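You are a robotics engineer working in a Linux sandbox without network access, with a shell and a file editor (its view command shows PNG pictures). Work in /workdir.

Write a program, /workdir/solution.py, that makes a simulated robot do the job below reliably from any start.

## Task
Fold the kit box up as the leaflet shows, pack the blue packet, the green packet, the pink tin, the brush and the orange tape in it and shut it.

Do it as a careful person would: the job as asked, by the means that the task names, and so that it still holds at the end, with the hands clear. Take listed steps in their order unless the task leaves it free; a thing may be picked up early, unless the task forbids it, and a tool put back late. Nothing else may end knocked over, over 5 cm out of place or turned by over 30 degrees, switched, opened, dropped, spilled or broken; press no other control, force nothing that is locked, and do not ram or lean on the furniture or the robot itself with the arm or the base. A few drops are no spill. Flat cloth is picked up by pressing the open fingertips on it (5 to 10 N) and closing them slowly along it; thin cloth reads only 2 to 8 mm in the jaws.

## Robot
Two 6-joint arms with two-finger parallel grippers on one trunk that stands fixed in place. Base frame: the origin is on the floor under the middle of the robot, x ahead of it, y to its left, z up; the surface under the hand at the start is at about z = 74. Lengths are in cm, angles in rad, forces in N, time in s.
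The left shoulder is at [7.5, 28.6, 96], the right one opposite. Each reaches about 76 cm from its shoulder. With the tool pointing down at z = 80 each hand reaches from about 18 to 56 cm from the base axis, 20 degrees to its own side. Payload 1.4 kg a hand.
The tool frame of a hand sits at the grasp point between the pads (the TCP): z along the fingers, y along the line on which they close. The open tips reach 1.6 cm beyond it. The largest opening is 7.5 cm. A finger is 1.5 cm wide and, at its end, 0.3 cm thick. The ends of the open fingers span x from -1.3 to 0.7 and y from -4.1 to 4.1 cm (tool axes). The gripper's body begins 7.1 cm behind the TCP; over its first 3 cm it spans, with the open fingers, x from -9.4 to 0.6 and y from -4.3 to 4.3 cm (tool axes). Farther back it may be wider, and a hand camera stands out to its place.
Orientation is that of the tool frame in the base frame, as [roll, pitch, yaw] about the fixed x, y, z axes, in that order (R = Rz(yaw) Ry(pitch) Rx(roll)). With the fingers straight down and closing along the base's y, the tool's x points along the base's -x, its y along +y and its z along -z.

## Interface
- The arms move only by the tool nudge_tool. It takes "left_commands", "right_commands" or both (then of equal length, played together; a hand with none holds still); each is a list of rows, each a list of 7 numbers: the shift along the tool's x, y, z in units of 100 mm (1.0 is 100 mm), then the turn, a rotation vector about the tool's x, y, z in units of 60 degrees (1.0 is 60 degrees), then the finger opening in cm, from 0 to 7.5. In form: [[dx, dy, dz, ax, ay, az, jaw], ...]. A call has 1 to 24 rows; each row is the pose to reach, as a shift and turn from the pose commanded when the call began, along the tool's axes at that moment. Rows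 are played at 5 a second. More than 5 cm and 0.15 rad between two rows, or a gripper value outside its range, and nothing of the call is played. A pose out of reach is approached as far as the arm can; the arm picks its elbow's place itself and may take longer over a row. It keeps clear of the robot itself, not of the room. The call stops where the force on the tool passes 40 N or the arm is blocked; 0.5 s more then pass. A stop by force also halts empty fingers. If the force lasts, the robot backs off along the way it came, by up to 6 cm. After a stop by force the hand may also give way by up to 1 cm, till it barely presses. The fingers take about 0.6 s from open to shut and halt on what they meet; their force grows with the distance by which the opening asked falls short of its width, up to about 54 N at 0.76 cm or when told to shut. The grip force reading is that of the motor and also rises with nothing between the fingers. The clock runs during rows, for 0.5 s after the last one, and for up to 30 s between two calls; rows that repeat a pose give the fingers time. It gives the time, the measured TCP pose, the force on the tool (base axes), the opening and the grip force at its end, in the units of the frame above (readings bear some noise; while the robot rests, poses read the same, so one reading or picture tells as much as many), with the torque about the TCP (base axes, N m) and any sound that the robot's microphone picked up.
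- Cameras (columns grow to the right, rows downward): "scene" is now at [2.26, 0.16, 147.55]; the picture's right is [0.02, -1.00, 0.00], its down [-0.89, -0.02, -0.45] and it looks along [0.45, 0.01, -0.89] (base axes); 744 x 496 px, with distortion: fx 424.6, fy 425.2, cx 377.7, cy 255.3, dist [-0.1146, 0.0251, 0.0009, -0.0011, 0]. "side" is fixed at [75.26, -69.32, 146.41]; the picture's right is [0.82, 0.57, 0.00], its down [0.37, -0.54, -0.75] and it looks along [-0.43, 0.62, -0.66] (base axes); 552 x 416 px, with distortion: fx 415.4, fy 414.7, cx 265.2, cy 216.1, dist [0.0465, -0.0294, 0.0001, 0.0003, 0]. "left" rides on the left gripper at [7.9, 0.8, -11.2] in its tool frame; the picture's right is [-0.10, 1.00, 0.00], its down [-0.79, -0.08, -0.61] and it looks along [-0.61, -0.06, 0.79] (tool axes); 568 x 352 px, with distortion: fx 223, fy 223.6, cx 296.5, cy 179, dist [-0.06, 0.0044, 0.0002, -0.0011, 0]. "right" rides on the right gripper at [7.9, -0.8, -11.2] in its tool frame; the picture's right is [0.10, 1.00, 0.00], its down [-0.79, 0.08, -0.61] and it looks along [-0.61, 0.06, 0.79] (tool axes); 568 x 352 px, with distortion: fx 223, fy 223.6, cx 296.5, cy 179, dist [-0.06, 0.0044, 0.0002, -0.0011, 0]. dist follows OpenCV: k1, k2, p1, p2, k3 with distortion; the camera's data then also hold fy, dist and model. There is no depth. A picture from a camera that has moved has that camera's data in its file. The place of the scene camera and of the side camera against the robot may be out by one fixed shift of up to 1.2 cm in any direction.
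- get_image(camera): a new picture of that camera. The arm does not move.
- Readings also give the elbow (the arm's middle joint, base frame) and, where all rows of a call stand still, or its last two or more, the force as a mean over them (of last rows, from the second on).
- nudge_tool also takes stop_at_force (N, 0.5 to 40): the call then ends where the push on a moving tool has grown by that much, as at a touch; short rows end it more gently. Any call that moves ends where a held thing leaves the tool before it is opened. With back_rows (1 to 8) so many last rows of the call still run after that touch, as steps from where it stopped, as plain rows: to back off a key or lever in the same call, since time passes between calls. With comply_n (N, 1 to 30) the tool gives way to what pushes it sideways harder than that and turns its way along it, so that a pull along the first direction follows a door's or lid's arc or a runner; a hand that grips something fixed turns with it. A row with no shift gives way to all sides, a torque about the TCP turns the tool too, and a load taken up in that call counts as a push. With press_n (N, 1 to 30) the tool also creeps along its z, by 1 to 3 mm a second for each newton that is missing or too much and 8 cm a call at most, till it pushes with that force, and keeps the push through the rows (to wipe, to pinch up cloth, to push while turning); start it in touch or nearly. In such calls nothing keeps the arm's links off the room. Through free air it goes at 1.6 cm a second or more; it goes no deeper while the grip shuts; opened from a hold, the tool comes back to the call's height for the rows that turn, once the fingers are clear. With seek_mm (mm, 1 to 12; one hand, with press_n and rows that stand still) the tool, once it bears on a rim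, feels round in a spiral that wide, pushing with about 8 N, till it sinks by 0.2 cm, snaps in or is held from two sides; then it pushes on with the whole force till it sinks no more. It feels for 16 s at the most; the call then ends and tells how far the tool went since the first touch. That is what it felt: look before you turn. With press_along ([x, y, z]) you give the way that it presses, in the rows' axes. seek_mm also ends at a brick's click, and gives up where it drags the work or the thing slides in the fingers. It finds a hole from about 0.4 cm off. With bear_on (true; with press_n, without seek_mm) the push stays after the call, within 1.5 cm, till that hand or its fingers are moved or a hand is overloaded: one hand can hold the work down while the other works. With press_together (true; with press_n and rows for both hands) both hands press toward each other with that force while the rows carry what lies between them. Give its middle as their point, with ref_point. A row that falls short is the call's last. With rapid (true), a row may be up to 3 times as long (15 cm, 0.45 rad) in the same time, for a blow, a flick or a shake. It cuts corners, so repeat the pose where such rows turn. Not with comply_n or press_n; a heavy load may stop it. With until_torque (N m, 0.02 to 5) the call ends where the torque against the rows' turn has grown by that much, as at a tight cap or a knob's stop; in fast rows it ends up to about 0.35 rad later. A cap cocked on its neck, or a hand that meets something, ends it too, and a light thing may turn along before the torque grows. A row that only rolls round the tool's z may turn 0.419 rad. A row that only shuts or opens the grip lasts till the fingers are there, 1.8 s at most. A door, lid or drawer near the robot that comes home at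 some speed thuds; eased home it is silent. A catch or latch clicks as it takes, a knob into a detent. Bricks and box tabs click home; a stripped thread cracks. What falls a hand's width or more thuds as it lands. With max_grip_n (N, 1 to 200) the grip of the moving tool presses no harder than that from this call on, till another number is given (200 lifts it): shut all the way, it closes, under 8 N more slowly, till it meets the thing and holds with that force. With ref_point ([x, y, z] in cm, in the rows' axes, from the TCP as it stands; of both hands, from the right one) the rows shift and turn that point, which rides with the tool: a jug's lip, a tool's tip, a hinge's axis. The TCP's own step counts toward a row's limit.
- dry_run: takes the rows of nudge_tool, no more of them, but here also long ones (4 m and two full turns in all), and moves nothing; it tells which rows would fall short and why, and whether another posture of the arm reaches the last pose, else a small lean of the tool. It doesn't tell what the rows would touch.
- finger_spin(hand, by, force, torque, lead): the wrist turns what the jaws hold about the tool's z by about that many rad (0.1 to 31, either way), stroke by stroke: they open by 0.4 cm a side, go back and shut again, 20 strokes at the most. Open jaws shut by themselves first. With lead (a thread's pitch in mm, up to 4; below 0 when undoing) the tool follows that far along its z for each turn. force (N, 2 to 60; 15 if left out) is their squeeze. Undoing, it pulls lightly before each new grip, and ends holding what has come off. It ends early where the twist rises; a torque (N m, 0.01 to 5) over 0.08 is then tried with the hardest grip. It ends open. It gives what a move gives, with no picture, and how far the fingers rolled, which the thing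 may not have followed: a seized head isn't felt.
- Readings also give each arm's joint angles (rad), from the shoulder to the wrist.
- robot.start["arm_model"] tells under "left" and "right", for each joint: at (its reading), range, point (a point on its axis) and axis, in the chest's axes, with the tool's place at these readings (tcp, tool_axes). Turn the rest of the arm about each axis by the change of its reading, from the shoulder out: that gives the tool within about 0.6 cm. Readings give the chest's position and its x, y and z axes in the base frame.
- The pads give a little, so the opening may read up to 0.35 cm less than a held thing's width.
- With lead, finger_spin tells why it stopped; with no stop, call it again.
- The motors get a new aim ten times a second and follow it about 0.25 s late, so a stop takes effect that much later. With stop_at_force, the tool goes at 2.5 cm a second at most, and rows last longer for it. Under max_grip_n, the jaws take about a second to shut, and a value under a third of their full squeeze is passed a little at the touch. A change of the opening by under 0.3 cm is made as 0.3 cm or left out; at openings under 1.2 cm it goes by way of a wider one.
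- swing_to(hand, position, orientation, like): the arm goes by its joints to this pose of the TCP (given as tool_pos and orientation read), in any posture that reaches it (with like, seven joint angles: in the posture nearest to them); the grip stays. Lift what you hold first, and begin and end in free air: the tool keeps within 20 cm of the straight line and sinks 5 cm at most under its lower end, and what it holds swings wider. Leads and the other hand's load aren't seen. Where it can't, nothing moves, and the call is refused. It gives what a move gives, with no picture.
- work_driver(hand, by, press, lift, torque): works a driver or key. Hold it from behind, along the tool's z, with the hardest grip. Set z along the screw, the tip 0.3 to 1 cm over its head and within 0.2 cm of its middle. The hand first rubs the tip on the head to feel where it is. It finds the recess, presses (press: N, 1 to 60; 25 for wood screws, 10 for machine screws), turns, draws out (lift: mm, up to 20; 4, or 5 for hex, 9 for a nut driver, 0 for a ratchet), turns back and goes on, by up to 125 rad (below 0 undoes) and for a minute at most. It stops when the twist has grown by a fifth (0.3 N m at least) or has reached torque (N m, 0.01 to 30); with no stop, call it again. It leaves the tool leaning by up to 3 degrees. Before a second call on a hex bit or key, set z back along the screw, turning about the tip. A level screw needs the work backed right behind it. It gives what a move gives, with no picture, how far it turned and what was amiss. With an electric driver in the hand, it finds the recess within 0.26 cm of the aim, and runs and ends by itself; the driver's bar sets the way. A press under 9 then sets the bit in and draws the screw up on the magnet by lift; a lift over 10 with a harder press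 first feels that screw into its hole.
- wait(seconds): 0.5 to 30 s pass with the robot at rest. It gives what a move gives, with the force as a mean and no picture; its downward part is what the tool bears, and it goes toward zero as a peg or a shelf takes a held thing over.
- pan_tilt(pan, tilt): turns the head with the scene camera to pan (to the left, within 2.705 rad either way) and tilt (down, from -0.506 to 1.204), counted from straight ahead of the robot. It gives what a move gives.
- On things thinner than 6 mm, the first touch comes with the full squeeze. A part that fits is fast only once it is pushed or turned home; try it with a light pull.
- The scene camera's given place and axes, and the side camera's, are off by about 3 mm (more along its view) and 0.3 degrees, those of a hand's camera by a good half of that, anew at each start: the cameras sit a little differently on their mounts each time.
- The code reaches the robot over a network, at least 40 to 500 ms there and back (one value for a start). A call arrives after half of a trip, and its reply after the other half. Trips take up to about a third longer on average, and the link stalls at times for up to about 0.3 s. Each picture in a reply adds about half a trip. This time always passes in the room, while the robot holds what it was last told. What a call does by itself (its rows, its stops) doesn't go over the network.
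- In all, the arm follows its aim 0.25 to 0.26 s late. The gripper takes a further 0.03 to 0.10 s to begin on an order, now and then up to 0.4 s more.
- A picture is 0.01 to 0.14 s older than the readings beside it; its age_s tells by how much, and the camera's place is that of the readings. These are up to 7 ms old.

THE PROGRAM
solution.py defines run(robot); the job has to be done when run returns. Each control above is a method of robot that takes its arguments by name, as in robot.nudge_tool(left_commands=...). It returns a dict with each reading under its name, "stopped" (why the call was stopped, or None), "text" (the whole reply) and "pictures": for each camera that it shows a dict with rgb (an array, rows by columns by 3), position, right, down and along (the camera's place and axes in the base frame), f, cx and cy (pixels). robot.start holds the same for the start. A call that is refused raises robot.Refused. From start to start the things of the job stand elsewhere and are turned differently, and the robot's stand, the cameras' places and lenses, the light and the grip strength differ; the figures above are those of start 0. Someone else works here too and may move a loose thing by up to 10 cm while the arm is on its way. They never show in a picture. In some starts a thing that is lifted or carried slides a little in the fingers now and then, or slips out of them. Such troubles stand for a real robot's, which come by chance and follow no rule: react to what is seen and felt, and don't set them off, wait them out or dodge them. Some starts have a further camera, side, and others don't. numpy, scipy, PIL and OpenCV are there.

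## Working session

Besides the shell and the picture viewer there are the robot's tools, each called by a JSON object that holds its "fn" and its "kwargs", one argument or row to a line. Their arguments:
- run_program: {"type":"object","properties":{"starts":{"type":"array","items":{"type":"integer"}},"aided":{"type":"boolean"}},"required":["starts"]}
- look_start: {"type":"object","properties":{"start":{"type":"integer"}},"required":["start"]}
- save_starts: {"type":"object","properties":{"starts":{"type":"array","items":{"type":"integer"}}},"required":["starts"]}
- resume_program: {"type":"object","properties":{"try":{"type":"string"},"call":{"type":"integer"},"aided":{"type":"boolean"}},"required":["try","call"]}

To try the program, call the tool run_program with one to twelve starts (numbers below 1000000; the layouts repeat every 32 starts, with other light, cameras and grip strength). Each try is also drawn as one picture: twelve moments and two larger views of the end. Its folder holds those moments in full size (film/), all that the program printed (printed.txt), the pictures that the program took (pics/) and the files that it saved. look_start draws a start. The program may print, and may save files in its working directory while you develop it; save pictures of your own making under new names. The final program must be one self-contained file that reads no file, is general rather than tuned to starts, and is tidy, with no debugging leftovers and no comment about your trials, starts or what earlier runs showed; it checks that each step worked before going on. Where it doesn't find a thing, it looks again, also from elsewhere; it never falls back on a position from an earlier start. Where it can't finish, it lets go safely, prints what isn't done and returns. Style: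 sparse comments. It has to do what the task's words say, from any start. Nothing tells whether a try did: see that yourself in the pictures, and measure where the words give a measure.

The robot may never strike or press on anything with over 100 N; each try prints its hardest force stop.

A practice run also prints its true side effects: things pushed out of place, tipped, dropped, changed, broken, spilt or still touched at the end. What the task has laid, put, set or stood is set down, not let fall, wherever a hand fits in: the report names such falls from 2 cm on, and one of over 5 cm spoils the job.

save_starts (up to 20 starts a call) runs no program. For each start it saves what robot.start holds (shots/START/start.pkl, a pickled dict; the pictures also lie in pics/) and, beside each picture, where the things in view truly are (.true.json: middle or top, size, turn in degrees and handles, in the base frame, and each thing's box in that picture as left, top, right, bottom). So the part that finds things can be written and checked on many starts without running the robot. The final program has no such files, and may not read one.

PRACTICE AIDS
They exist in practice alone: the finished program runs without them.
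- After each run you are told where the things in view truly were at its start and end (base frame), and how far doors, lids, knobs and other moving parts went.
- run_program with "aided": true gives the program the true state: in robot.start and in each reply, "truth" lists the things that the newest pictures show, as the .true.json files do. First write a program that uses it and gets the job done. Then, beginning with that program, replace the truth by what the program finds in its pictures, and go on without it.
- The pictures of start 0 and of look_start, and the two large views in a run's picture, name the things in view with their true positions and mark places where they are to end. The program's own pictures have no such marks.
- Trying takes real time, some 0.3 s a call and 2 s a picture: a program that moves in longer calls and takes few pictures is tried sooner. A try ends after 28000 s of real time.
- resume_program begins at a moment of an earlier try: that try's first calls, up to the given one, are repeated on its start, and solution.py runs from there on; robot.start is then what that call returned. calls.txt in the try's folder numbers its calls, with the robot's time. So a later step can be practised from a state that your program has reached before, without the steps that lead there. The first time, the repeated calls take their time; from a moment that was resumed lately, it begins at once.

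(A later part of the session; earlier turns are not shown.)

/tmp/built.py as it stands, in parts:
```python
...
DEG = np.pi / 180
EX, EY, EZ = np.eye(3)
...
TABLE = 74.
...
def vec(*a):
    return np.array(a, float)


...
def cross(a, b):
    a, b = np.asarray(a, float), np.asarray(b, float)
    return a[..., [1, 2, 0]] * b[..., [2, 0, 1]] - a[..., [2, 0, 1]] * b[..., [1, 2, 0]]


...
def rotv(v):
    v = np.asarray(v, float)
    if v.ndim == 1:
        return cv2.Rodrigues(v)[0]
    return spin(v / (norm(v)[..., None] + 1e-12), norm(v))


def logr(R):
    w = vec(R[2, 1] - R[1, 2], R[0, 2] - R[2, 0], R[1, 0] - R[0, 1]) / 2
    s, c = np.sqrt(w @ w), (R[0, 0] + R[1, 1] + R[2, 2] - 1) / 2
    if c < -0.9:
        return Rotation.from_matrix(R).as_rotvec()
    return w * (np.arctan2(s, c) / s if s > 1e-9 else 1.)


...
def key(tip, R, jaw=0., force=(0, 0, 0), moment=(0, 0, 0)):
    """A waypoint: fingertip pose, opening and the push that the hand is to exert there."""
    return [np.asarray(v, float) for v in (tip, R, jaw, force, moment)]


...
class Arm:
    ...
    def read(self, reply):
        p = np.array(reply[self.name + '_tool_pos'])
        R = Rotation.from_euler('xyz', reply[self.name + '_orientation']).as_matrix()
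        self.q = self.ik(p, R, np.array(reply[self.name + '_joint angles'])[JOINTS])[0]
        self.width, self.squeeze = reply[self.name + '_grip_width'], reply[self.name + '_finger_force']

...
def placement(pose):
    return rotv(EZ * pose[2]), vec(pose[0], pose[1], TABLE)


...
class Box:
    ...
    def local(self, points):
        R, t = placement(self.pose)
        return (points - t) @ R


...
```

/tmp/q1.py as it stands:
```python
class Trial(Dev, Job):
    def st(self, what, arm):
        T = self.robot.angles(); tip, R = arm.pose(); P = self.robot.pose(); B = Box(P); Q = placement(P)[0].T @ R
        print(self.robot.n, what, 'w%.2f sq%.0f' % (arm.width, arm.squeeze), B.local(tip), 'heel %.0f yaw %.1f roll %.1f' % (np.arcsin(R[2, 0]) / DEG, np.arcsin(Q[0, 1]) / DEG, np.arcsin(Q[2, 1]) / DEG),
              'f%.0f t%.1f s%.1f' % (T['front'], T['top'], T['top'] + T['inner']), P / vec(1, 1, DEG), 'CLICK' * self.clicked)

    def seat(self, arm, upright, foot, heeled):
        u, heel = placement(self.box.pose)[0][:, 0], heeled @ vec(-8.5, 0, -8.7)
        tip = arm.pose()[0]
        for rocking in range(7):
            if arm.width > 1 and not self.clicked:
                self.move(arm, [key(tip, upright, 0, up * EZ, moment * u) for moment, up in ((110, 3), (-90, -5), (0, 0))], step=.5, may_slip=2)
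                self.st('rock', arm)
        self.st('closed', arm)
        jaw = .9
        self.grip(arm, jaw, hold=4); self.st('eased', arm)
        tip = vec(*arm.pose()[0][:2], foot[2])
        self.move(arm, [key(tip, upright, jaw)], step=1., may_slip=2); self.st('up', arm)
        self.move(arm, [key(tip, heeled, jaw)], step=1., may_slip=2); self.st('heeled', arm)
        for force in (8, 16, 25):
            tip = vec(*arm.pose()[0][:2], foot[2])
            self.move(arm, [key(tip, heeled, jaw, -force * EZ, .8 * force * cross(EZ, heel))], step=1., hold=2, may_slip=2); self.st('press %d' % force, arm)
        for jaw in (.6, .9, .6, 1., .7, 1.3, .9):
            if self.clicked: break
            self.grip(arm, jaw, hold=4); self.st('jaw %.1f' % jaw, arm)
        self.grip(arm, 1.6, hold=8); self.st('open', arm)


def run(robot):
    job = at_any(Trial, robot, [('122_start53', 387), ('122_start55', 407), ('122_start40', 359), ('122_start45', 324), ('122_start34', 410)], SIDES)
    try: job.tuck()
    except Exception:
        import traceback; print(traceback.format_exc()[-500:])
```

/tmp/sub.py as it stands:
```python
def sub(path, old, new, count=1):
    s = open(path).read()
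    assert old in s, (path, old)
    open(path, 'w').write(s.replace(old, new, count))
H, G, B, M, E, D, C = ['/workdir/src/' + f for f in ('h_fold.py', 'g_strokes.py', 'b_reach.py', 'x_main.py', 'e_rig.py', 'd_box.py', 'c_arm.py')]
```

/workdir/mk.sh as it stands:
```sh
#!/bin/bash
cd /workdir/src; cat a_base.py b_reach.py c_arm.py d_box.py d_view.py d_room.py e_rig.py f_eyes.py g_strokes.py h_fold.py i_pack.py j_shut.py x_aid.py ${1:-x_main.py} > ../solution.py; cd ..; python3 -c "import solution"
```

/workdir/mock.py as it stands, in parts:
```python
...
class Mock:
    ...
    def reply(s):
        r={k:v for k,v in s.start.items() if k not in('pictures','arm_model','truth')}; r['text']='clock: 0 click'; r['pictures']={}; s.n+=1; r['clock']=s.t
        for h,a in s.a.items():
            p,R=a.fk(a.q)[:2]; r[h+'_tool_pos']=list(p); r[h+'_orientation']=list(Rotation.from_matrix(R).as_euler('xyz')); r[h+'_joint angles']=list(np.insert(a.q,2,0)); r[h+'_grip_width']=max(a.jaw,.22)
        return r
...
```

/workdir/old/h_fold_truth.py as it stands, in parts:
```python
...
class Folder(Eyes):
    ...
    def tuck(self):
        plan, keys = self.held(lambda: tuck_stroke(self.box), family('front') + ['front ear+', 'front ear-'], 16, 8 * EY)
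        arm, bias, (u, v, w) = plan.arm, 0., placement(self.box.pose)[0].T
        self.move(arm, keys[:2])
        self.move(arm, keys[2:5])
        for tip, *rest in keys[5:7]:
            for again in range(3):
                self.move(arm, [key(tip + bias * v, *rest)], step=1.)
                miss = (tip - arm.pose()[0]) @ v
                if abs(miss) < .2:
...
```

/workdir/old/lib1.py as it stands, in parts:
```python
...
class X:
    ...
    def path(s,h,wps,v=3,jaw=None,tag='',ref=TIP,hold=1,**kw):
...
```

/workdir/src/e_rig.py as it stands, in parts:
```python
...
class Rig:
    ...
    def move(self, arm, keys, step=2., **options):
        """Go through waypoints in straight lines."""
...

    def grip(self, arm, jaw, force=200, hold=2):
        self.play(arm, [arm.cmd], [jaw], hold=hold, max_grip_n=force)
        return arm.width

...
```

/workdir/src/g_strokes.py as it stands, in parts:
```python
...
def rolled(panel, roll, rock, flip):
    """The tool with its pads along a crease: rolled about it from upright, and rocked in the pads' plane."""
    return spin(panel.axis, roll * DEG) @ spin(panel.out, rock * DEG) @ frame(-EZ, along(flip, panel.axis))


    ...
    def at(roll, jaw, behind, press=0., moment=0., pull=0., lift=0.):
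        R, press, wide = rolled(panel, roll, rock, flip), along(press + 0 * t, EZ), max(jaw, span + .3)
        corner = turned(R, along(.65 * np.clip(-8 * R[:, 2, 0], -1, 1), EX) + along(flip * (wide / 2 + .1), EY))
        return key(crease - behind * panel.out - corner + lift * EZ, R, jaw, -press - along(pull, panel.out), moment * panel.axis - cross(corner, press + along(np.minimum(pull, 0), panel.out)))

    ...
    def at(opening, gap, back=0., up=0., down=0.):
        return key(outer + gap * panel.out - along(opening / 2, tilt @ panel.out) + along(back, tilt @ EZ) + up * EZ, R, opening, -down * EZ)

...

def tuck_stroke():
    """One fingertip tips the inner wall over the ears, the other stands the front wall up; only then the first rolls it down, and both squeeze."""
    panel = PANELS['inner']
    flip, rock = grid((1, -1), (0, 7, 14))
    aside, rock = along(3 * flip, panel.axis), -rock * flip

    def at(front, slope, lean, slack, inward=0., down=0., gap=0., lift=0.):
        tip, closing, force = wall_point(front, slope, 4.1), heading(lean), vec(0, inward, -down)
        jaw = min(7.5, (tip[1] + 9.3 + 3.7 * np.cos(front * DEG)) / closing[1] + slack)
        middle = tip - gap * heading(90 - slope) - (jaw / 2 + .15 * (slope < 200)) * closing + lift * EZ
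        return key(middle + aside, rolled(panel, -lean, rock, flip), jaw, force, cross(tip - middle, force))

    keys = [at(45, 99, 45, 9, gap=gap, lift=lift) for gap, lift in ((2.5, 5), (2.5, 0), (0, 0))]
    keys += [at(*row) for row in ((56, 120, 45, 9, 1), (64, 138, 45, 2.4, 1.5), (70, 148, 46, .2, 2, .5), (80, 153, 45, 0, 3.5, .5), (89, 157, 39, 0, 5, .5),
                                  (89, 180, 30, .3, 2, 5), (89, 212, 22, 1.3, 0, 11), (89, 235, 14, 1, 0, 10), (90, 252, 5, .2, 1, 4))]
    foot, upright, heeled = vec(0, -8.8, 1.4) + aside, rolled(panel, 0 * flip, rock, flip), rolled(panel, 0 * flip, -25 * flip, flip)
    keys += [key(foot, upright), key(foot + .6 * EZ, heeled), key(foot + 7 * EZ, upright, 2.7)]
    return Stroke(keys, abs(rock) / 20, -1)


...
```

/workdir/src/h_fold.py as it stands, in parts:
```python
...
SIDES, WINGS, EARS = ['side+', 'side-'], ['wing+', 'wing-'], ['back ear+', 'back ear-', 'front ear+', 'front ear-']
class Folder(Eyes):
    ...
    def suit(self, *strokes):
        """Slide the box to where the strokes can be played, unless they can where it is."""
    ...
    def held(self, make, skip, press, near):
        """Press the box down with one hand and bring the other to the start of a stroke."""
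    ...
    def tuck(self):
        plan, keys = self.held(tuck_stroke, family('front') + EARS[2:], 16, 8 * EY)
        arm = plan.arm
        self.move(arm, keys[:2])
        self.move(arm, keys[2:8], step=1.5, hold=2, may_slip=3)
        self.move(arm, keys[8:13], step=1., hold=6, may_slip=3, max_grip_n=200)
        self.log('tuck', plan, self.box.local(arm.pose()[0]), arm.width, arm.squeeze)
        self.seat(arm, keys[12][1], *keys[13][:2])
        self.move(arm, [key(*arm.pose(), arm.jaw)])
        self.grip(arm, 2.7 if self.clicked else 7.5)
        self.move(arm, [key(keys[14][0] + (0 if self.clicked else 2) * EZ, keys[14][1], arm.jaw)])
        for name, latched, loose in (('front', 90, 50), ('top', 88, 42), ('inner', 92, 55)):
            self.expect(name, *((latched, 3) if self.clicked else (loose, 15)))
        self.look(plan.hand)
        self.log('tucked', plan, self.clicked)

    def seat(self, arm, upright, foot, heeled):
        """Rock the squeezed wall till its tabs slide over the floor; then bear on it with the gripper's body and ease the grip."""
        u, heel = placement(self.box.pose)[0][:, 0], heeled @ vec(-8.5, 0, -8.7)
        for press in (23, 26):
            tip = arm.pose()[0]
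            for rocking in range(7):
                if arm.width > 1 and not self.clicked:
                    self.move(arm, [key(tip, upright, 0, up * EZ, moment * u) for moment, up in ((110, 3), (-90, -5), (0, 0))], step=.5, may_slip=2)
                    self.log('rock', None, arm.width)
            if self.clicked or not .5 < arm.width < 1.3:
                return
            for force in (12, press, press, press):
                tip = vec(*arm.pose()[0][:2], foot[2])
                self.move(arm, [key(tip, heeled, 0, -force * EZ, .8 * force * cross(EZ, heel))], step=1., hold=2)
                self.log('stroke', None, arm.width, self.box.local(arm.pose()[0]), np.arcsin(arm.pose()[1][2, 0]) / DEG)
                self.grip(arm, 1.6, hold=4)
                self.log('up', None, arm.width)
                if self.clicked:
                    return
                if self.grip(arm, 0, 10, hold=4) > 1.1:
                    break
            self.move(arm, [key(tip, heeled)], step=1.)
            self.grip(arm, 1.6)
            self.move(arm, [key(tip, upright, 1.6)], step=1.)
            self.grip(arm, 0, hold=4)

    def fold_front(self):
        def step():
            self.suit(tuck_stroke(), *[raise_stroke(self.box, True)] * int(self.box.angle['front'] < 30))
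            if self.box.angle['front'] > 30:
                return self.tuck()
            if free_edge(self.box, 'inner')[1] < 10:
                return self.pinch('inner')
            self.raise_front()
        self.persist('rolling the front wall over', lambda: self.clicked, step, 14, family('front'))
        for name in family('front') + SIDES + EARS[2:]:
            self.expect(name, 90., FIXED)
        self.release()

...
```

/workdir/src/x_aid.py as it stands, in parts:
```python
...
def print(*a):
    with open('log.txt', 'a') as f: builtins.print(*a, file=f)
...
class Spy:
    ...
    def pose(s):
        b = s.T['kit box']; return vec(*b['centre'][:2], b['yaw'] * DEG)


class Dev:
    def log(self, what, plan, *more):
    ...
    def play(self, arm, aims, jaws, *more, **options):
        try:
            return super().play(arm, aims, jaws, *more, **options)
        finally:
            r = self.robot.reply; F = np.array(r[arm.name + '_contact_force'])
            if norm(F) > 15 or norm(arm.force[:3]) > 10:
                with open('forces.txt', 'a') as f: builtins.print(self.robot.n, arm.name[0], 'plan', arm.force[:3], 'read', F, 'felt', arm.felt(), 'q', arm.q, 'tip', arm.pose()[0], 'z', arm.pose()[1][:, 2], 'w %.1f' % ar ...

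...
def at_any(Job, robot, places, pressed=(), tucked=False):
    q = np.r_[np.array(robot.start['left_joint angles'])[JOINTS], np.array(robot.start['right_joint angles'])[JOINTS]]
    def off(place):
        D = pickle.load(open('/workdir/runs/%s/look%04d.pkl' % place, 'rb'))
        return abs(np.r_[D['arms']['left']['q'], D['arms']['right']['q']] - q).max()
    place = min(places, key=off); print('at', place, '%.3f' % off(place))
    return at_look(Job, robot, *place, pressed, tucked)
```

```bash
cd /workdir; python3 - <<'EOF'
s=open('/tmp/q1.py').read()
a=s.index("        jaw = .9\n"); b=s.index("def run(robot)")
s=s[:a]+'''        jaw = .9
        self.grip(arm, 1.3); self.st('eased', arm)
        self.grip(arm, jaw, hold=4); self.st('eased', arm)
        tip = vec(*arm.pose()[0][:2], foot[2])
        self.move(arm, [key(tip, upright, jaw), key(tip, heeled, jaw)], step=1., may_slip=2); self.st('heeled', arm)
        for force, jaw in ((12, .9), (25, .9), (27, 1.3), (24, .6), (27, 1.0), (24, .6), (27, 1.3), (24, .9), (27, 1.3)):
            tip = vec(*arm.pose()[0][:2], foot[2])
            self.move(arm, [key(tip, heeled, jaw, -force * EZ, .8 * force * cross(EZ, heel))], step=1., hold=5, may_slip=2); self.st('press %d %.1f F%.0f' % (force, jaw, self.robot.reply['right_contact_force'][2]), arm)


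'''+s[b:]
open('/tmp/q1.py','w').write(s)
EOF
./mk.sh /tmp/q1.py
```

```text
(no output)
```

{"fn": "resume_program", "kwargs": {
  "try": "122_start45",
  "call": 324,
  "aided": true
}}

```text
start 45: the program ran to its end; ended at 716 s after 9 calls; force stops 0; side effects: wj kit front is still touched; wj kit inner is still touched; wj kit lid is still touched; picture: runs/125_start45/film.png
truly, at the start (base frame, cm): kit box middle [39.8, -2.5, 74.1], turned -17.0 degrees; blue packet middle [61.4, -26.0, 74.9], turned 58.0 degrees; kit box inside top [39.8, -2.3, 74.3], turned -17.0 degrees; green packet middle [34.3, -40.6, 74.9], turned -105.0 degrees; pink tin middle [43.5, -30.0, 74.8], turned 167.0 degrees; brush middle [37.7, 46.2, 74.9], turned 52.0 degrees; orange tape middle [55.7, 41.0, 74.9], turned 147.0 degrees; kit box lid flap middle [49.8, 29.7, 74.1], turned to 0.0 degrees (shut 90.0, open 0.0); kit box left lid wing middle [35.5, 23.2, 74.1], turned to 0.0 degrees (shut 90.0, open 0.0); kit box inner wall middle [34.6, -19.1, 74.1], turned to -0.0 degrees (shut 90.0, open 0.0); kit box wall top middle [35.4, -16.4, 74.1], turned to -0.0 degrees (shut 90.0, open 0.0); kit box lid middle [46.6, 19.4, 74.1], turned to 0.0 degrees (shut 90.0, open 0.0); kit box front wall middle [36.3, -13.7, 74.1], turned to -0.0 degrees (shut 90.0, open 0.0); clamp bar middle [55.0, -69.0, 74.5], turned 0.0 degrees; kit box left front ear middle [24.1, -9.9, 74.1], turned to -0.0 degrees (shut 90.0, open 0.0); kit box right front ear middle [48.4, -17.5, 74.1], turned to -0.0 degrees (shut 90.0, open 0.0)
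truly, at the end (base frame, cm): kit box middle [39.2, -2.4, 74.2], turned 6.0 degrees; blue packet middle [61.4, -26.0, 74.9], turned 58.0 degrees; kit box inside top [39.2, -2.2, 74.3], turned 6.0 degrees; green packet middle [34.3, -40.6, 74.9], turned -105.0 degrees; pink tin middle [43.5, -30.0, 74.8], turned 167.0 degrees; brush middle [37.7, 46.2, 74.9], turned 52.0 degrees; orange tape middle [55.7, 41.0, 74.9], turned 147.0 degrees; kit box wall top middle [40.1, -11.1, 79.5], turned to 54.3 degrees (shut 90.0, open 0.0); kit box inner wall middle [40.0, -10.7, 77.2], turned to 121.1 degrees (shut 90.0, open 0.0); kit box front wall middle [40.1, -11.5, 76.7], turned to 90.5 degrees (shut 90.0, open 0.0); kit box left front ear middle [32.8, -11.9, 76.8], turned to 89.9 degrees (shut 90.0, open 0.0); kit box lid middle [37.0, 20.4, 74.1], turned to 0.0 degrees (shut 90.0, open 0.0); kit box right lid wing middle [48.6, 21.9, 74.2], turned to 0.4 degrees (shut 90.0, open 0.0); kit box right front ear middle [47.4, -10.4, 76.8], turned to 89.9 degrees (shut 90.0, open 0.0); kit box left side middle [29.0, -3.4, 76.7], turned to 87.6 degrees (shut 90.0, open 0.0); kit box lid flap middle [35.9, 31.1, 74.2], turned to 0.1 degrees (shut 90.0, open 0.0)
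truly, parts that move: kit box lid flap turns from 90 (shut) to 0 (open) degrees: 0 at the start, 0 to 0.1 on the way, 0.1 at the end; kit box left lid wing turns from 90 (shut) to 0 (open) degrees: 0 at the start, 0 to 0 on the way, 0 at the end; kit box inner wall turns from 90 (shut) to 0 (open) degrees: -0 at the start, -0 to 122.3 on the way, 121.1 at the end; kit box wall top turns from 90 (shut) to 0 (open) degrees: -0 at the start, -0.2 to 56.9 on the way, 54.3 at the end; kit box lid turns from 90 (shut) to 0 (open) degrees: 0 at the start, 0 to 0.1 on the way, 0 at the end; kit box front wall turns from 90 (shut) to 0 (open) degrees: -0 at the start, -0 to 90.7 on the way, 90.5 at the end; kit box left front ear turns from 90 (shut) to 0 (open) degrees: -0 at the start, -0 to 92.2 on the way, 89.9 at the end; kit box right front ear turns from 90 (shut) to 0 (open) degrees: -0 at the start, -0 to 91.7 on the way, 89.9 at the end
```

```bash
cd /workdir; for d in $(ls -d runs/* | tail -1); do echo == $d; cut -c1-150 $d/log.txt | head -30; done
```

```text
== runs/125_start45
at ('122_start45', 324) 0.005
330 tuck [-3.3 -8.   2.5] 2.28 48.9 f89 t35.4 s150.6
331 rock w0.80 sq50 [-3.5 -8.6  2.8] heel -0 yaw 0.5 roll -1.6 f91 t56.9 s179.2 [39.2 -2.4  6. ] 
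331 closed w0.80 sq50 [-3.5 -8.6  2.8] heel -0 yaw 0.5 roll -1.6 f91 t56.9 s179.2 [39.2 -2.4  6. ] 
332 eased w1.24 sq9 [-3.5 -8.5  2.8] heel 0 yaw 0.6 roll -1.2 f90 t48.0 s170.3 [39.2 -2.4  6. ] 
    333 stopped in row 4 (right hand): the held thing left the tool; the commanded pose is now the measured one
 [jaw], hold=hold, max_grip_n=force)
    ~~~~~~~~~^^^^^^^^^^^^^^^^^^^^^^^^^^^^^^^^^^^^^^^^^^^^^^^^^^^^
  File "solution.py", line 2244, in play
    return super().play(arm, aims, jaws, *more, **options)
           ~~~~~~~~~~~~^^^^^^^^^^^^^^^^^^^^^^^^^^^^^^^^^^^
  File "solution.py", line 848, in play
    raise Trouble(f"the {arm.name} arm {reply['stopped']}")
<run_path>.Trouble: the right arm stopped in row 4 (right hand): the held thing left the tool; the commanded pose is now the measured one
```

```bash
cd /workdir; python3 - <<'EOF'
import sys; sys.path.append('/tmp')
from sub import *
sub('/workdir/src/e_rig.py', '''    def grip(self, arm, jaw, force=200, hold=2):
        self.play(arm, [arm.cmd], [jaw], hold=hold, max_grip_n=force)''', '''    def grip(self, arm, jaw, force=200, hold=2, may_slip=0):
        self.play(arm, [arm.cmd], [jaw], hold, may_slip, max_grip_n=force)''')
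s=open('/tmp/q1.py').read()
s=s.replace("self.grip(arm, 1.3); self.st('eased', arm)\n        self.grip(arm, jaw, hold=4)", "self.grip(arm, 1.3, may_slip=2); self.st('eased', arm)\n        self.grip(arm, jaw, hold=4, may_slip=2)")
open('/tmp/q1.py','w').write(s)
EOF
grep -n "def play" src/x_aid.py; ./mk.sh /tmp/q1.py
```

```text
63:    def play(self, arm, aims, jaws, *more, **options):
```

{"fn": "resume_program", "kwargs": {
  "try": "122_start45",
  "call": 324,
  "aided": true
}}

```text
start 45: the program ran to its end; ended at 719 s after 11 calls; force stops 0; side effects: wj kit front is still touched; wj kit inner is still touched; wj kit lid is still touched; picture: runs/126_start45/film.png
truly, at the start (base frame, cm): kit box middle [39.8, -2.5, 74.1], turned -17.0 degrees; blue packet middle [61.4, -26.0, 74.9], turned 58.0 degrees; kit box inside top [39.8, -2.3, 74.3], turned -17.0 degrees; green packet middle [34.3, -40.6, 74.9], turned -105.0 degrees; pink tin middle [43.5, -30.0, 74.8], turned 167.0 degrees; brush middle [37.7, 46.2, 74.9], turned 52.0 degrees; orange tape middle [55.7, 41.0, 74.9], turned 147.0 degrees; kit box lid flap middle [49.8, 29.7, 74.1], turned to 0.0 degrees (shut 90.0, open 0.0); kit box left lid wing middle [35.5, 23.2, 74.1], turned to 0.0 degrees (shut 90.0, open 0.0); kit box inner wall middle [34.6, -19.1, 74.1], turned to -0.0 degrees (shut 90.0, open 0.0); kit box wall top middle [35.4, -16.4, 74.1], turned to -0.0 degrees (shut 90.0, open 0.0); kit box lid middle [46.6, 19.4, 74.1], turned to 0.0 degrees (shut 90.0, open 0.0); kit box front wall middle [36.3, -13.7, 74.1], turned to -0.0 degrees (shut 90.0, open 0.0); clamp bar middle [55.0, -69.0, 74.5], turned 0.0 degrees; kit box left front ear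 middle [24.1, -9.9, 74.1], turned to -0.0 degrees (shut 90.0, open 0.0); kit box right front ear middle [48.4, -17.5, 74.1], turned to -0.0 degrees (shut 90.0, open 0.0)
truly, at the end (base frame, cm): kit box middle [39.2, -2.4, 74.2], turned 6.0 degrees; blue packet middle [61.4, -26.0, 74.9], turned 58.0 degrees; kit box inside top [39.2, -2.2, 74.3], turned 6.0 degrees; green packet middle [34.3, -40.6, 74.9], turned -105.0 degrees; pink tin middle [43.5, -30.0, 74.8], turned 167.0 degrees; brush middle [37.7, 46.2, 74.9], turned 52.0 degrees; orange tape middle [55.7, 41.0, 74.9], turned 147.0 degrees; kit box wall top middle [40.1, -11.1, 79.5], turned to 56.6 degrees (shut 90.0, open 0.0); kit box inner wall middle [40.1, -10.9, 77.1], turned to 122.6 degrees (shut 90.0, open 0.0); kit box front wall middle [40.1, -11.5, 76.7], turned to 90.6 degrees (shut 90.0, open 0.0); kit box left front ear middle [32.8, -11.9, 76.8], turned to 90.0 degrees (shut 90.0, open 0.0); kit box lid middle [37.0, 20.4, 74.1], turned to 0.0 degrees (shut 90.0, open 0.0); kit box right lid wing middle [48.6, 21.9, 74.2], turned to 0.4 degrees (shut 90.0, open 0.0); kit box right front ear middle [47.4, -10.4, 76.8], turned to 90.0 degrees (shut 90.0, open 0.0); kit box left side middle [29.0, -3.4, 76.7], turned to 87.7 degrees (shut 90.0, open 0.0); kit box lid flap middle [35.9, 31.1, 74.2], turned to 0.1 degrees (shut 90.0, open 0.0)
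truly, parts that move: kit box lid flap turns from 90 (shut) to 0 (open) degrees: 0 at the start, 0 to 0.1 on the way, 0.1 at the end; kit box left lid wing turns from 90 (shut) to 0 (open) degrees: 0 at the start, 0 to 0 on the way, 0 at the end; kit box inner wall turns from 90 (shut) to 0 (open) degrees: -0 at the start, -0 to 122.7 on the way, 122.6 at the end; kit box wall top turns from 90 (shut) to 0 (open) degrees: -0 at the start, -0.2 to 56.6 on the way, 56.6 at the end; kit box lid turns from 90 (shut) to 0 (open) degrees: 0 at the start, 0 to 0.1 on the way, 0 at the end; kit box front wall turns from 90 (shut) to 0 (open) degrees: -0 at the start, -0 to 90.8 on the way, 90.6 at the end; kit box left front ear turns from 90 (shut) to 0 (open) degrees: -0 at the start, -0 to 93.1 on the way, 90 at the end; kit box right front ear turns from 90 (shut) to 0 (open) degrees: -0 at the start, -0 to 92.4 on the way, 90 at the end
```

```bash
cd /workdir; for d in $(ls -d runs/* | tail -1); do echo == $d; cut -c1-150 $d/log.txt | head -30; done
```

```text
== runs/126_start45
at ('122_start45', 324) 0.005
330 tuck [-3.3 -8.   2.4] 2.4 47.5 f89 t34.5 s149.3
331 rock w0.80 sq58 [-3.5 -8.6  2.7] heel -0 yaw 0.4 roll -1.6 f91 t56.6 s179.3 [39.2 -2.4  6. ] 
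331 closed w0.80 sq58 [-3.5 -8.6  2.7] heel -0 yaw 0.4 roll -1.6 f91 t56.6 s179.3 [39.2 -2.4  6. ] 
332 eased w1.40 sq5 [-3.5 -8.4  2.7] heel -0 yaw 0.7 roll -1.1 f90 t46.3 s168.0 [39.2 -2.4  6. ] 
333 eased w1.00 sq14 [-3.5 -8.6  2.8] heel 0 yaw 0.7 roll -1.5 f90 t53.8 s175.8 [39.2 -2.4  6. ] 
    334 stopped in row 4 (right hand): the held thing left the tool; the commanded pose is now the measured one
    335 stopped in row 2 (right hand): the held thing left the tool; the commanded pose is now the measured one
in play
    self.play(other, [holding], [other.jaw], 0)
    ~~~~~~~~~^^^^^^^^^^^^^^^^^^^^^^^^^^^^^^^^^^
  File "solution.py", line 2244, in play
    return super().play(arm, aims, jaws, *more, **options)
           ~~~~~~~~~~~~^^^^^^^^^^^^^^^^^^^^^^^^^^^^^^^^^^^
  File "solution.py", line 848, in play
    raise Trouble(f"the {arm.name} arm {reply['stopped']}")
<run_path>.Trouble: the left arm stopped in row 2 (right hand): the held thing left the tool; the commanded pose is now the measured one
```

```bash
cd /workdir; python3 - <<'EOF'
import sys; sys.path.append('/tmp')
from sub import *
sub('/workdir/src/e_rig.py', "self.play(other, [holding], [other.jaw], 0)", "self.play(other, [holding], [other.jaw], 0, may_slip - 1)")
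s=open('/tmp/q1.py').read()
a=s.index("        jaw = .9\n"); b=s.index("def run(robot)")
s=s[:a]+'''        heeled = rotv(logr(heeled @ upright.T) * 22 / 25) @ upright
        heel = heeled @ vec(-8.5, 0, -8)

        def press(force, jaw, z=1.7):
            tip = vec(*arm.pose()[0][:2], TABLE + z)
            self.move(arm, [key(tip, heeled, jaw, -force * EZ, .8 * force * cross(EZ, heel))], step=1., hold=4, may_slip=5)
            self.st('press %d %.1f F%.0f' % (force, jaw, self.robot.reply['right_contact_force'][2]), arm)

        self.grip(arm, 1.5, may_slip=3); self.st('eased', arm)
        tip = vec(*arm.pose()[0][:2], TABLE + 2.6)
        self.move(arm, [key(tip, upright, 1.5), key(tip, heeled, 1.5)], step=1., may_slip=3); self.st('heeled', arm)
        for again in range(2):
            press(3, 1.5)
            self.grip(arm, .9, hold=4, may_slip=5); self.st('eased', arm)
            press(25, .9)
            press(27, 1.5)
            press(24, .6)
            press(27, 1.5)
            if self.clicked: break


'''+s[b:]
open('/tmp/q1.py','w').write(s)
EOF
./mk.sh /tmp/q1.py
```

```text
(no output)
```

{"fn": "resume_program", "kwargs": {
  "try": "122_start45",
  "call": 324,
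  "aided": true
}}

```text
start 45: the program ran to its end; ended at 737 s after 22 calls; force stops 0; side effects: wj kit lid is still touched; picture: runs/127_start45/film.png
truly, at the start (base frame, cm): kit box middle [39.8, -2.5, 74.1], turned -17.0 degrees; blue packet middle [61.4, -26.0, 74.9], turned 58.0 degrees; kit box inside top [39.8, -2.3, 74.3], turned -17.0 degrees; green packet middle [34.3, -40.6, 74.9], turned -105.0 degrees; pink tin middle [43.5, -30.0, 74.8], turned 167.0 degrees; brush middle [37.7, 46.2, 74.9], turned 52.0 degrees; orange tape middle [55.7, 41.0, 74.9], turned 147.0 degrees; kit box lid flap middle [49.8, 29.7, 74.1], turned to 0.0 degrees (shut 90.0, open 0.0); kit box left lid wing middle [35.5, 23.2, 74.1], turned to 0.0 degrees (shut 90.0, open 0.0); kit box inner wall middle [34.6, -19.1, 74.1], turned to -0.0 degrees (shut 90.0, open 0.0); kit box wall top middle [35.4, -16.4, 74.1], turned to -0.0 degrees (shut 90.0, open 0.0); kit box lid middle [46.6, 19.4, 74.1], turned to 0.0 degrees (shut 90.0, open 0.0); kit box front wall middle [36.3, -13.7, 74.1], turned to -0.0 degrees (shut 90.0, open 0.0); clamp bar middle [55.0, -69.0, 74.5], turned 0.0 degrees; kit box left front ear middle [24.1, -9.9, 74.1], turned to -0.0 degrees (shut 90.0, open 0.0); kit box right front ear middle [48.4, -17.5, 74.1], turned to -0.0 degrees (shut 90.0, open 0.0)
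truly, at the end (base frame, cm): kit box middle [39.3, -2.4, 74.2], turned 6.0 degrees; blue packet middle [61.4, -26.0, 74.9], turned 58.0 degrees; kit box inside top [39.2, -2.2, 74.3], turned 6.0 degrees; green packet middle [34.3, -40.6, 74.9], turned -105.0 degrees; pink tin middle [43.5, -30.0, 74.8], turned 167.0 degrees; brush middle [37.7, 46.2, 74.9], turned 52.0 degrees; orange tape middle [55.7, 41.0, 74.9], turned 147.0 degrees; kit box lid middle [37.0, 20.4, 74.1], turned to 0.1 degrees (shut 90.0, open 0.0); kit box wall top middle [40.1, -11.2, 79.3], turned to 80.5 degrees (shut 90.0, open 0.0); kit box right lid wing middle [48.6, 21.9, 74.2], turned to 0.4 degrees (shut 90.0, open 0.0); kit box inner wall middle [40.1, -10.8, 76.9], turned to 98.6 degrees (shut 90.0, open 0.0); kit box front wall middle [40.2, -11.5, 76.7], turned to 89.5 degrees (shut 90.0, open 0.0); kit box left front ear middle [32.9, -11.9, 76.8], turned to 89.6 degrees (shut 90.0, open 0.0); kit box lid flap middle [35.9, 31.1, 74.1], turned to 0.1 degrees (shut 90.0, open 0.0); kit box back wall middle [38.1, 9.3, 74.1], turned to -0.1 degrees (shut 90.0, open 0.0); kit box right front ear middle [47.4, -10.5, 76.8], turned to 89.6 degrees (shut 90.0, open 0.0)
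truly, parts that move: kit box lid flap turns from 90 (shut) to 0 (open) degrees: 0 at the start, 0 to 0.1 on the way, 0.1 at the end; kit box left lid wing turns from 90 (shut) to 0 (open) degrees: 0 at the start, 0 to 0 on the way, 0 at the end; kit box inner wall turns from 90 (shut) to 0 (open) degrees: -0 at the start, -0 to 123.3 on the way, 98.6 at the end; kit box wall top turns from 90 (shut) to 0 (open) degrees: -0 at the start, -0.2 to 81.9 on the way, 80.5 at the end; kit box lid turns from 90 (shut) to 0 (open) degrees: 0 at the start, 0 to 1.8 on the way, 0.1 at the end; kit box front wall turns from 90 (shut) to 0 (open) degrees: -0 at the start, -0 to 90.8 on the way, 89.5 at the end; kit box left front ear turns from 90 (shut) to 0 (open) degrees: -0 at the start, -0 to 93.4 on the way, 89.6 at the end; kit box right front ear turns from 90 (shut) to 0 (open) degrees: -0 at the start, -0 to 92.5 on the way, 89.6 at the end
```

```bash
cd /workdir; for d in $(ls -d runs/* | tail -1); do echo == $d; cut -c1-150 $d/log.txt | head -30; done
```

```text
== runs/127_start45
at ('122_start45', 324) 0.005
330 tuck [-3.3 -7.9  2.7] 2.5 49.4 f89 t30.9 s145.3
331 rock w0.80 sq58 [-3.6 -8.6  3. ] heel -0 yaw 0.5 roll -1.9 f91 t55.8 s179.1 [39.3 -2.4  6. ] 
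331 closed w0.80 sq58 [-3.6 -8.6  3. ] heel -0 yaw 0.5 roll -1.9 f91 t55.8 s179.1 [39.3 -2.4  6. ] 
332 eased w1.56 sq4 [-3.6 -8.3  3. ] heel -0 yaw 0.7 roll -1.0 f90 t43.1 s162.8 [39.3 -2.4  6. ] 
333 heeled w1.56 sq2 [-3.9 -8.5  2.8] heel 23 yaw 0.2 roll -0.4 f90 t43.2 s164.7 [39.3 -2.4  6. ] 
334 press 3 1.5 F4 w1.56 sq3 [-4.2 -8.5  2. ] heel 23 yaw 0.5 roll 0.6 f90 t46.1 s167.8 [39.3 -2.4  6. ] 
    335 stopped in row 3 (right hand): the held thing left the tool; the commanded pose is now the measured one
337 eased w0.80 sq58 [-4.2 -8.8  1.9] heel 23 yaw 0.4 roll 0.2 f91 t57.2 s179.3 [39.3 -2.4  6. ] 
338 press 25 0.9 F25 w0.82 sq59 [-4.3 -8.9  1.7] heel 23 yaw 0.5 roll 0.7 f90 t58.1 s179.4 [39.2 -2.4  6. ] 
339 press 27 1.5 F25 w1.52 sq0 [-4.1 -8.8  1.2] heel 22 yaw 0.6 roll 0.9 f90 t69.6 s175.3 [39.2 -2.4  6. ] 
340 press 24 0.6 F24 w0.86 sq39 [-3.9 -8.9  1.3] heel 21 yaw -0.6 roll 0.1 f90 t71.1 s180.2 [39.2 -2.4  6. ] 
    341 heard: click, click
341 press 27 1.5 F26 w1.46 sq1 [-4.  -9.1  1.2] heel 22 yaw -0.3 roll -0.4 f90 t81.6 s180.2 [39.3 -2.4  6. ] CLICK
346 736s tucked r m2.0 True | [39. -2.  5.]   fro 89/90 top 85/80 inn 175/179 s+ 88~86 fe+ 86/90 be+ 84~85 s- 90/89 fe- 87/90 be- 88~89
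```

```bash
cd /workdir; python3 - <<'EOF'
import sys; sys.path.append('/tmp')
from sub import *
sub(G, '''def tuck_stroke():''', '''def tuck_stroke(box):''')
sub(G, '''    keys = [at(45, 99, 45, 9, gap=gap, lift=lift) for gap, lift in ((2.5, 5), (2.5, 0), (0, 0))]
    keys += [at(*row) for row in ((56, 120, 45, 9, 1), (64, 138, 45, 2.4, 1.5), (70, 148, 46, .2, 2, .5), (80, 153, 45, 0, 3.5, .5), (89, 157, 39, 0, 5, .5),
                                  (89, 180, 30, .3, 2, 5), (89, 212, 22, 1.3, 0, 11), (89, 235, 14, 1, 0, 10), (90, 252, 5, .2, 1, 4))]
    foot, upright, heeled = vec(0, -8.8, 1.4) + aside, rolled(panel, 0 * flip, rock, flip), rolled(panel, 0 * flip, -25 * flip, flip)
    keys += [key(foot, upright), key(foot + .6 * EZ, heeled), key(foot + 7 * EZ, upright, 2.7)]''', '''    if box.angle['top'] + box.angle['inner'] < 80:
        rows = [(45, 99, 45, 9), (56, 120, 45, 9, 1), (64, 138, 45, 2.4, 1.5), (70, 148, 46, .2, 2, .5), (80, 153, 45, 0, 3.5, .5)]
    else:
        rows = [(48, 150, 47, 2.5), (52, 154, 47, 1), (60, 157, 47, .2, 1), (70, 159, 47, 0, 2, .5), (80, 159, 45, 0, 3.5, .5)]
    rows += [(89, 157, 39, 0, 5, .5), (89, 180, 30, .3, 2, 5), (89, 212, 22, 1.3, 0, 11), (89, 235, 14, 1, 0, 10), (90, 252, 5, .2, 1, 4)]
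    keys = [at(*rows[0], gap=gap, lift=lift) for gap, lift in ((2.5, 5), (2.5 * (rows[0][1] < 120), 0))] + [at(*row) for row in rows]
    foot, upright, heeled = vec(0, -8.8, 1.4) + aside, rolled(panel, 0 * flip, rock, flip), rolled(panel, 0 * flip, -22 * flip, flip)
    keys += [key(foot, upright), key(foot + .3 * EZ, heeled), key(foot + 7 * EZ, upright, 2.7)]''')
s=open(H).read()
a=s.index("    def seat("); b=s.index("    def fold_front(")
s=s[:a]+'''    def seat(self, arm, upright, foot, heeled):
        """Rock the squeezed wall till its tabs slide over the floor; then bear on it with the gripper's body and work the jaws."""
        u, heel, tip = placement(self.box.pose)[0][:, 0], heeled @ vec(-8.5, 0, -8), arm.pose()[0]
        for rocking in range(7):
            if 1 < arm.width < 4 and not self.clicked:
                self.move(arm, [key(tip, upright, 0, up * EZ, moment * u) for moment, up in ((110, 3), (-90, -5), (0, 0))], step=.5, may_slip=4)
                self.log('rock', None, arm.width)
        if self.clicked or not .5 < arm.width < 1.3:
            return
        self.grip(arm, 1.4, may_slip=4)
        tip = vec(*arm.pose()[0][:2], foot[2] + 1)
        self.move(arm, [key(tip, upright, 1.4), key(tip, heeled, 1.4)], step=1., may_slip=4)
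        for force, jaw in [(3, 1.4), (4, 0), (24, 0)] + [(27, 1.3), (24, .5)] * 3 + [(27, 1.5), (8, 0), (25, 0), (28, 1.2)] * 2:
            clicked, tip = self.clicked, vec(*arm.pose()[0][:2], foot[2])
            self.move(arm, [key(tip, heeled, jaw, -force * EZ, .8 * force * cross(EZ, heel))], step=1., hold=4, may_slip=4)
            self.log('stroke', None, force, jaw, arm.width, self.box.local(arm.pose()[0]), np.arcsin(arm.pose()[1][2, 0]) / DEG, self.robot.reply[arm.name + '_contact_force'][2])
            if self.clicked and (clicked or jaw > 1):
                return

'''+s[b:]
s=s.replace("self.held(tuck_stroke, family","self.held(lambda: tuck_stroke(self.box), family").replace("self.suit(tuck_stroke(),","self.suit(tuck_stroke(self.box),")
s=s.replace('''        self.move(arm, [key(*arm.pose(), arm.jaw)])
        self.grip(arm, 2.7 if self.clicked else 7.5)''','''        self.move(arm, [key(*arm.pose(), arm.jaw)], may_slip=4)
        self.grip(arm, 2.7 if self.clicked else 7.5, may_slip=4)''')
open(H,'w').write(s)
EOF
cat > /tmp/q2.py <<'EOF'


class Trial(Dev, Job):
    skip = True
    def seat(self, *a):
        if self.skip:
            arm = a[0]; u = placement(self.box.pose)[0][:, 0]; tip = arm.pose()[0]
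            for k in range(3):
                if arm.width > 1: self.move(arm, [key(tip, a[1], 0, up * EZ, moment * u) for moment, up in ((110, 3), (-90, -5), (0, 0))], step=.5, may_slip=4)
            return
        return super().seat(*a)


def run(robot):
    job = at_any(Trial, robot, [('122_start53', 387), ('122_start55', 407), ('122_start40', 359), ('122_start45', 324), ('122_start34', 410)], SIDES)
    try:
        job.tuck(); job.tuck(); job.tuck(); job.skip = False; job.tuck()
    except Exception:
        import traceback; print(traceback.format_exc()[-500:])
EOF
./mk.sh /tmp/q2.py; python3 - <<'EOF'
import numpy as np, solution as S
np.set_printoptions(precision=1, suppress=True)
b=S.Box((0,0,0))
for top in (0,100):
    b.angle['top']=top
    s=S.tuck_stroke(b)
    for tip,R,jaw,*_ in s.keys(0)[:13]:
        y=R[:,1]*np.sign(R[1,1]); print(top, (tip-y*jaw/2)[1:], (tip+y*jaw/2)[1:], jaw)
EOF
```

```text
0 [-20.3   8.4] [-15.   13.7] 7.5
0 [-20.3   3.4] [-15.    8.7] 7.5
0 [-17.9   3.1] [-12.6   8.4] 7.5
0 [-15.5   3.3] [-10.2   8.6] 7.5
0 [-12.7   3.8] [-8.4  8.1] 6.131104710486132
0 [-10.8   4.2] [-7.4  7.7] 4.9702294540080185
0 [-10.    3.8] [-6.2  7.6] 5.392313728259898
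0 [-9.5  4. ] [-5.3  7.4] 5.434174550407964
0 [-9.8  2.9] [-4.8  5.8] 5.7468098923039035
0 [-10.6   1.3] [-5.1  3.5] 5.929258049741792
0 [-10.3   1.1] [-6.1  2.1] 4.366721010857786
0 [-9.5  1.2] [-7.   1.5] 2.459608485279096
0 [-8.8  1.4] [-8.8  1.4] 0.0
100 [-14.8   9. ] [-10.3  13.8] 6.65232957774325
100 [-13.6   1.8] [-9.   6.7] 6.65232957774325
100 [-13.6   1.8] [-9.   6.7] 6.65232957774325
100 [-12.4   2.6] [-8.6  6.6] 5.539047079051052
100 [-11.4   3. ] [-7.8  6.8] 5.20378547692175
100 [-10.7   3. ] [-6.9  7. ] 5.50218717862103
100 [-10.    3.2] [-6.   7.2] 5.705214708391419
100 [-9.5  4. ] [-5.3  7.4] 5.434174550407964
100 [-9.8  2.9] [-4.8  5.8] 5.7468098923039035
100 [-10.6   1.3] [-5.1  3.5] 5.929258049741792
100 [-10.3   1.1] [-6.1  2.1] 4.366721010857786
100 [-9.5  1.2] [-7.   1.5] 2.459608485279096
100 [-8.8  1.4] [-8.8  1.4] 0.0
```

{"fn": "resume_program", "kwargs": {
  "try": "122_start53",
  "call": 387,
  "aided": true
}}

```text
start 53: the program ran to its end; ended at 926 s after 50 calls; force stops 0; side effects: wj kit lid is still touched; picture: runs/128_start53/film.png
truly, at the start (base frame, cm): kit box middle [39.3, 18.7, 74.1], turned 6.0 degrees; blue packet middle [32.4, -18.4, 74.9], turned 136.0 degrees; kit box inside top [39.2, 18.8, 74.3], turned 6.0 degrees; green packet middle [59.5, -16.2, 74.9], turned -135.0 degrees; pink tin middle [64.9, -0.4, 74.8], turned 26.0 degrees; brush middle [25.1, 59.7, 74.9], turned -101.0 degrees; orange tape middle [35.5, 64.0, 74.9], turned -97.0 degrees; kit box lid flap middle [35.7, 52.1, 74.1], turned to 0.0 degrees (shut 90.0, open 0.0); kit box left lid wing middle [25.2, 40.6, 74.1], turned to 0.0 degrees (shut 90.0, open 0.0); kit box lid middle [36.8, 41.5, 74.1], turned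 to 0.0 degrees (shut 90.0, open 0.0); clamp bar middle [50.0, -54.0, 74.5], turned 0.0 degrees; kit box left back ear middle [25.4, 28.9, 74.1], turned to 0.0 degrees (shut 90.0, open 0.0); kit box right lid wing middle [48.4, 43.0, 74.1], turned to 0.0 degrees (shut 90.0, open 0.0); kit box back wall middle [38.0, 30.3, 74.1], turned to -0.0 degrees (shut 90.0, open 0.0); purple swatch middle [41.0, -71.0, 74.4], turned -90.0 degrees; orange swatch middle [59.9, -62.0, 74.4], turned -90.0 degrees
truly, at the end (base frame, cm): kit box middle [40.9, -4.6, 74.2], turned 5.0 degrees; blue packet middle [38.4, -28.6, 74.9], turned 91.0 degrees; kit box inside top [40.9, -4.5, 74.3], turned 5.0 degrees; green packet middle [62.6, -16.0, 74.9], turned -114.0 degrees; pink tin middle [64.9, -0.4, 74.8], turned 26.0 degrees; brush middle [25.1, 59.7, 74.9], turned -101.0 degrees; orange tape middle [35.5, 64.0, 74.9], turned -97.0 degrees; kit box left lid wing middle [27.3, 17.6, 74.2], turned to 0.5 degrees (shut 90.0, open 0.0); kit box lid middle [39.0, 18.2, 74.1], turned to 0.1 degrees (shut 90.0, open 0.0); kit box inner wall middle [41.8, -15.1, 80.3], turned to 69.6 degrees (shut 90.0, open 0.0); kit box wall top middle [41.9, -17.0, 78.5], turned to 22.6 degrees (shut 90.0, open 0.0); kit box left front ear middle [34.2, -14.1, 76.9], turned to 89.0 degrees (shut 90.0, open 0.0); kit box front wall middle [41.8, -15.3, 76.2], turned to 51.7 degrees (shut 90.0, open 0.0); kit box lid flap middle [38.1, 28.9, 74.2], turned to 0.2 degrees (shut 90.0, open 0.0); kit box back wall middle [39.9, 7.1, 74.1], turned to -0.1 degrees (shut 90.0, open 0.0); kit box left back ear middle [32.7, 3.8, 76.9], turned to 84.0 degrees (shut 90.0, open 0.0)
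truly, parts that move: kit box lid flap turns from 90 (shut) to 0 (open) degrees: 0 at the start, 0 to 0.2 on the way, 0.2 at the end; kit box left lid wing turns from 90 (shut) to 0 (open) degrees: 0 at the start, 0 to 0.5 on the way, 0.5 at the end; kit box lid turns from 90 (shut) to 0 (open) degrees: 0 at the start, 0 to 4.5 on the way, 0.1 at the end; kit box left back ear turns from 90 (shut) to 0 (open) degrees: 0 at the start, 0 to 84.1 on the way, 84 at the end; kit box right lid wing turns from 90 (shut) to 0 (open) degrees: 0 at the start, 0 to 0 on the way, 0 at the end; kit box back wall turns from 90 (shut) to 0 (open) degrees: -0 at the start, -0.1 to -0 on the way, -0.1 at the end; kit box inner wall turns from 90 (shut) to 0 (open) degrees: 50.8 at the start, 50.8 to 122.6 on the way, 69.6 at the end; kit box wall top turns from 90 (shut) to 0 (open) degrees: -0.3 at the start, -0.3 to 57.4 on the way, 22.6 at the end
```

```bash
cd /workdir; for d in $(ls -d runs/* | tail -1); do echo == $d; cut -c1-150 $d/log.txt | head -40; done
```

```text
== runs/128_start53
at ('122_start53', 387) 0.004
393 tuck [-3.2 -8.9  0.9] 0.84 54.0 f91 t56.7 s179.3
398 851s tucked r m2.8 False | [40. -4.  5.]   fro 49/51 top 50/29 inn 98/98 s+ 86~86 fe+ 98/88 be+ 82~83 s- 90/86 fe- 89/88 be- 82/84
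404 tuck [-3.4 -9.2  1.1] 4.2 55.4 f61 t20.4 s89.7
412 878s tucked r m3.2 False | [40. -4.  5.]   
418 tuck [-3.2 -9.2  1.2] 4.28 55.3 f62 t21.0 s96.3
426 905s tucked r m3.3 False | [41. -4.  5.]   
432 tuck [-3.2 -9.2  1.1] 4.3 54.7 f61 t20.6 s94.8
437 925s tucked r m3.0 False | [41. -4.  6.]   top 50/23 inn 93/92 fe- 96/89
```

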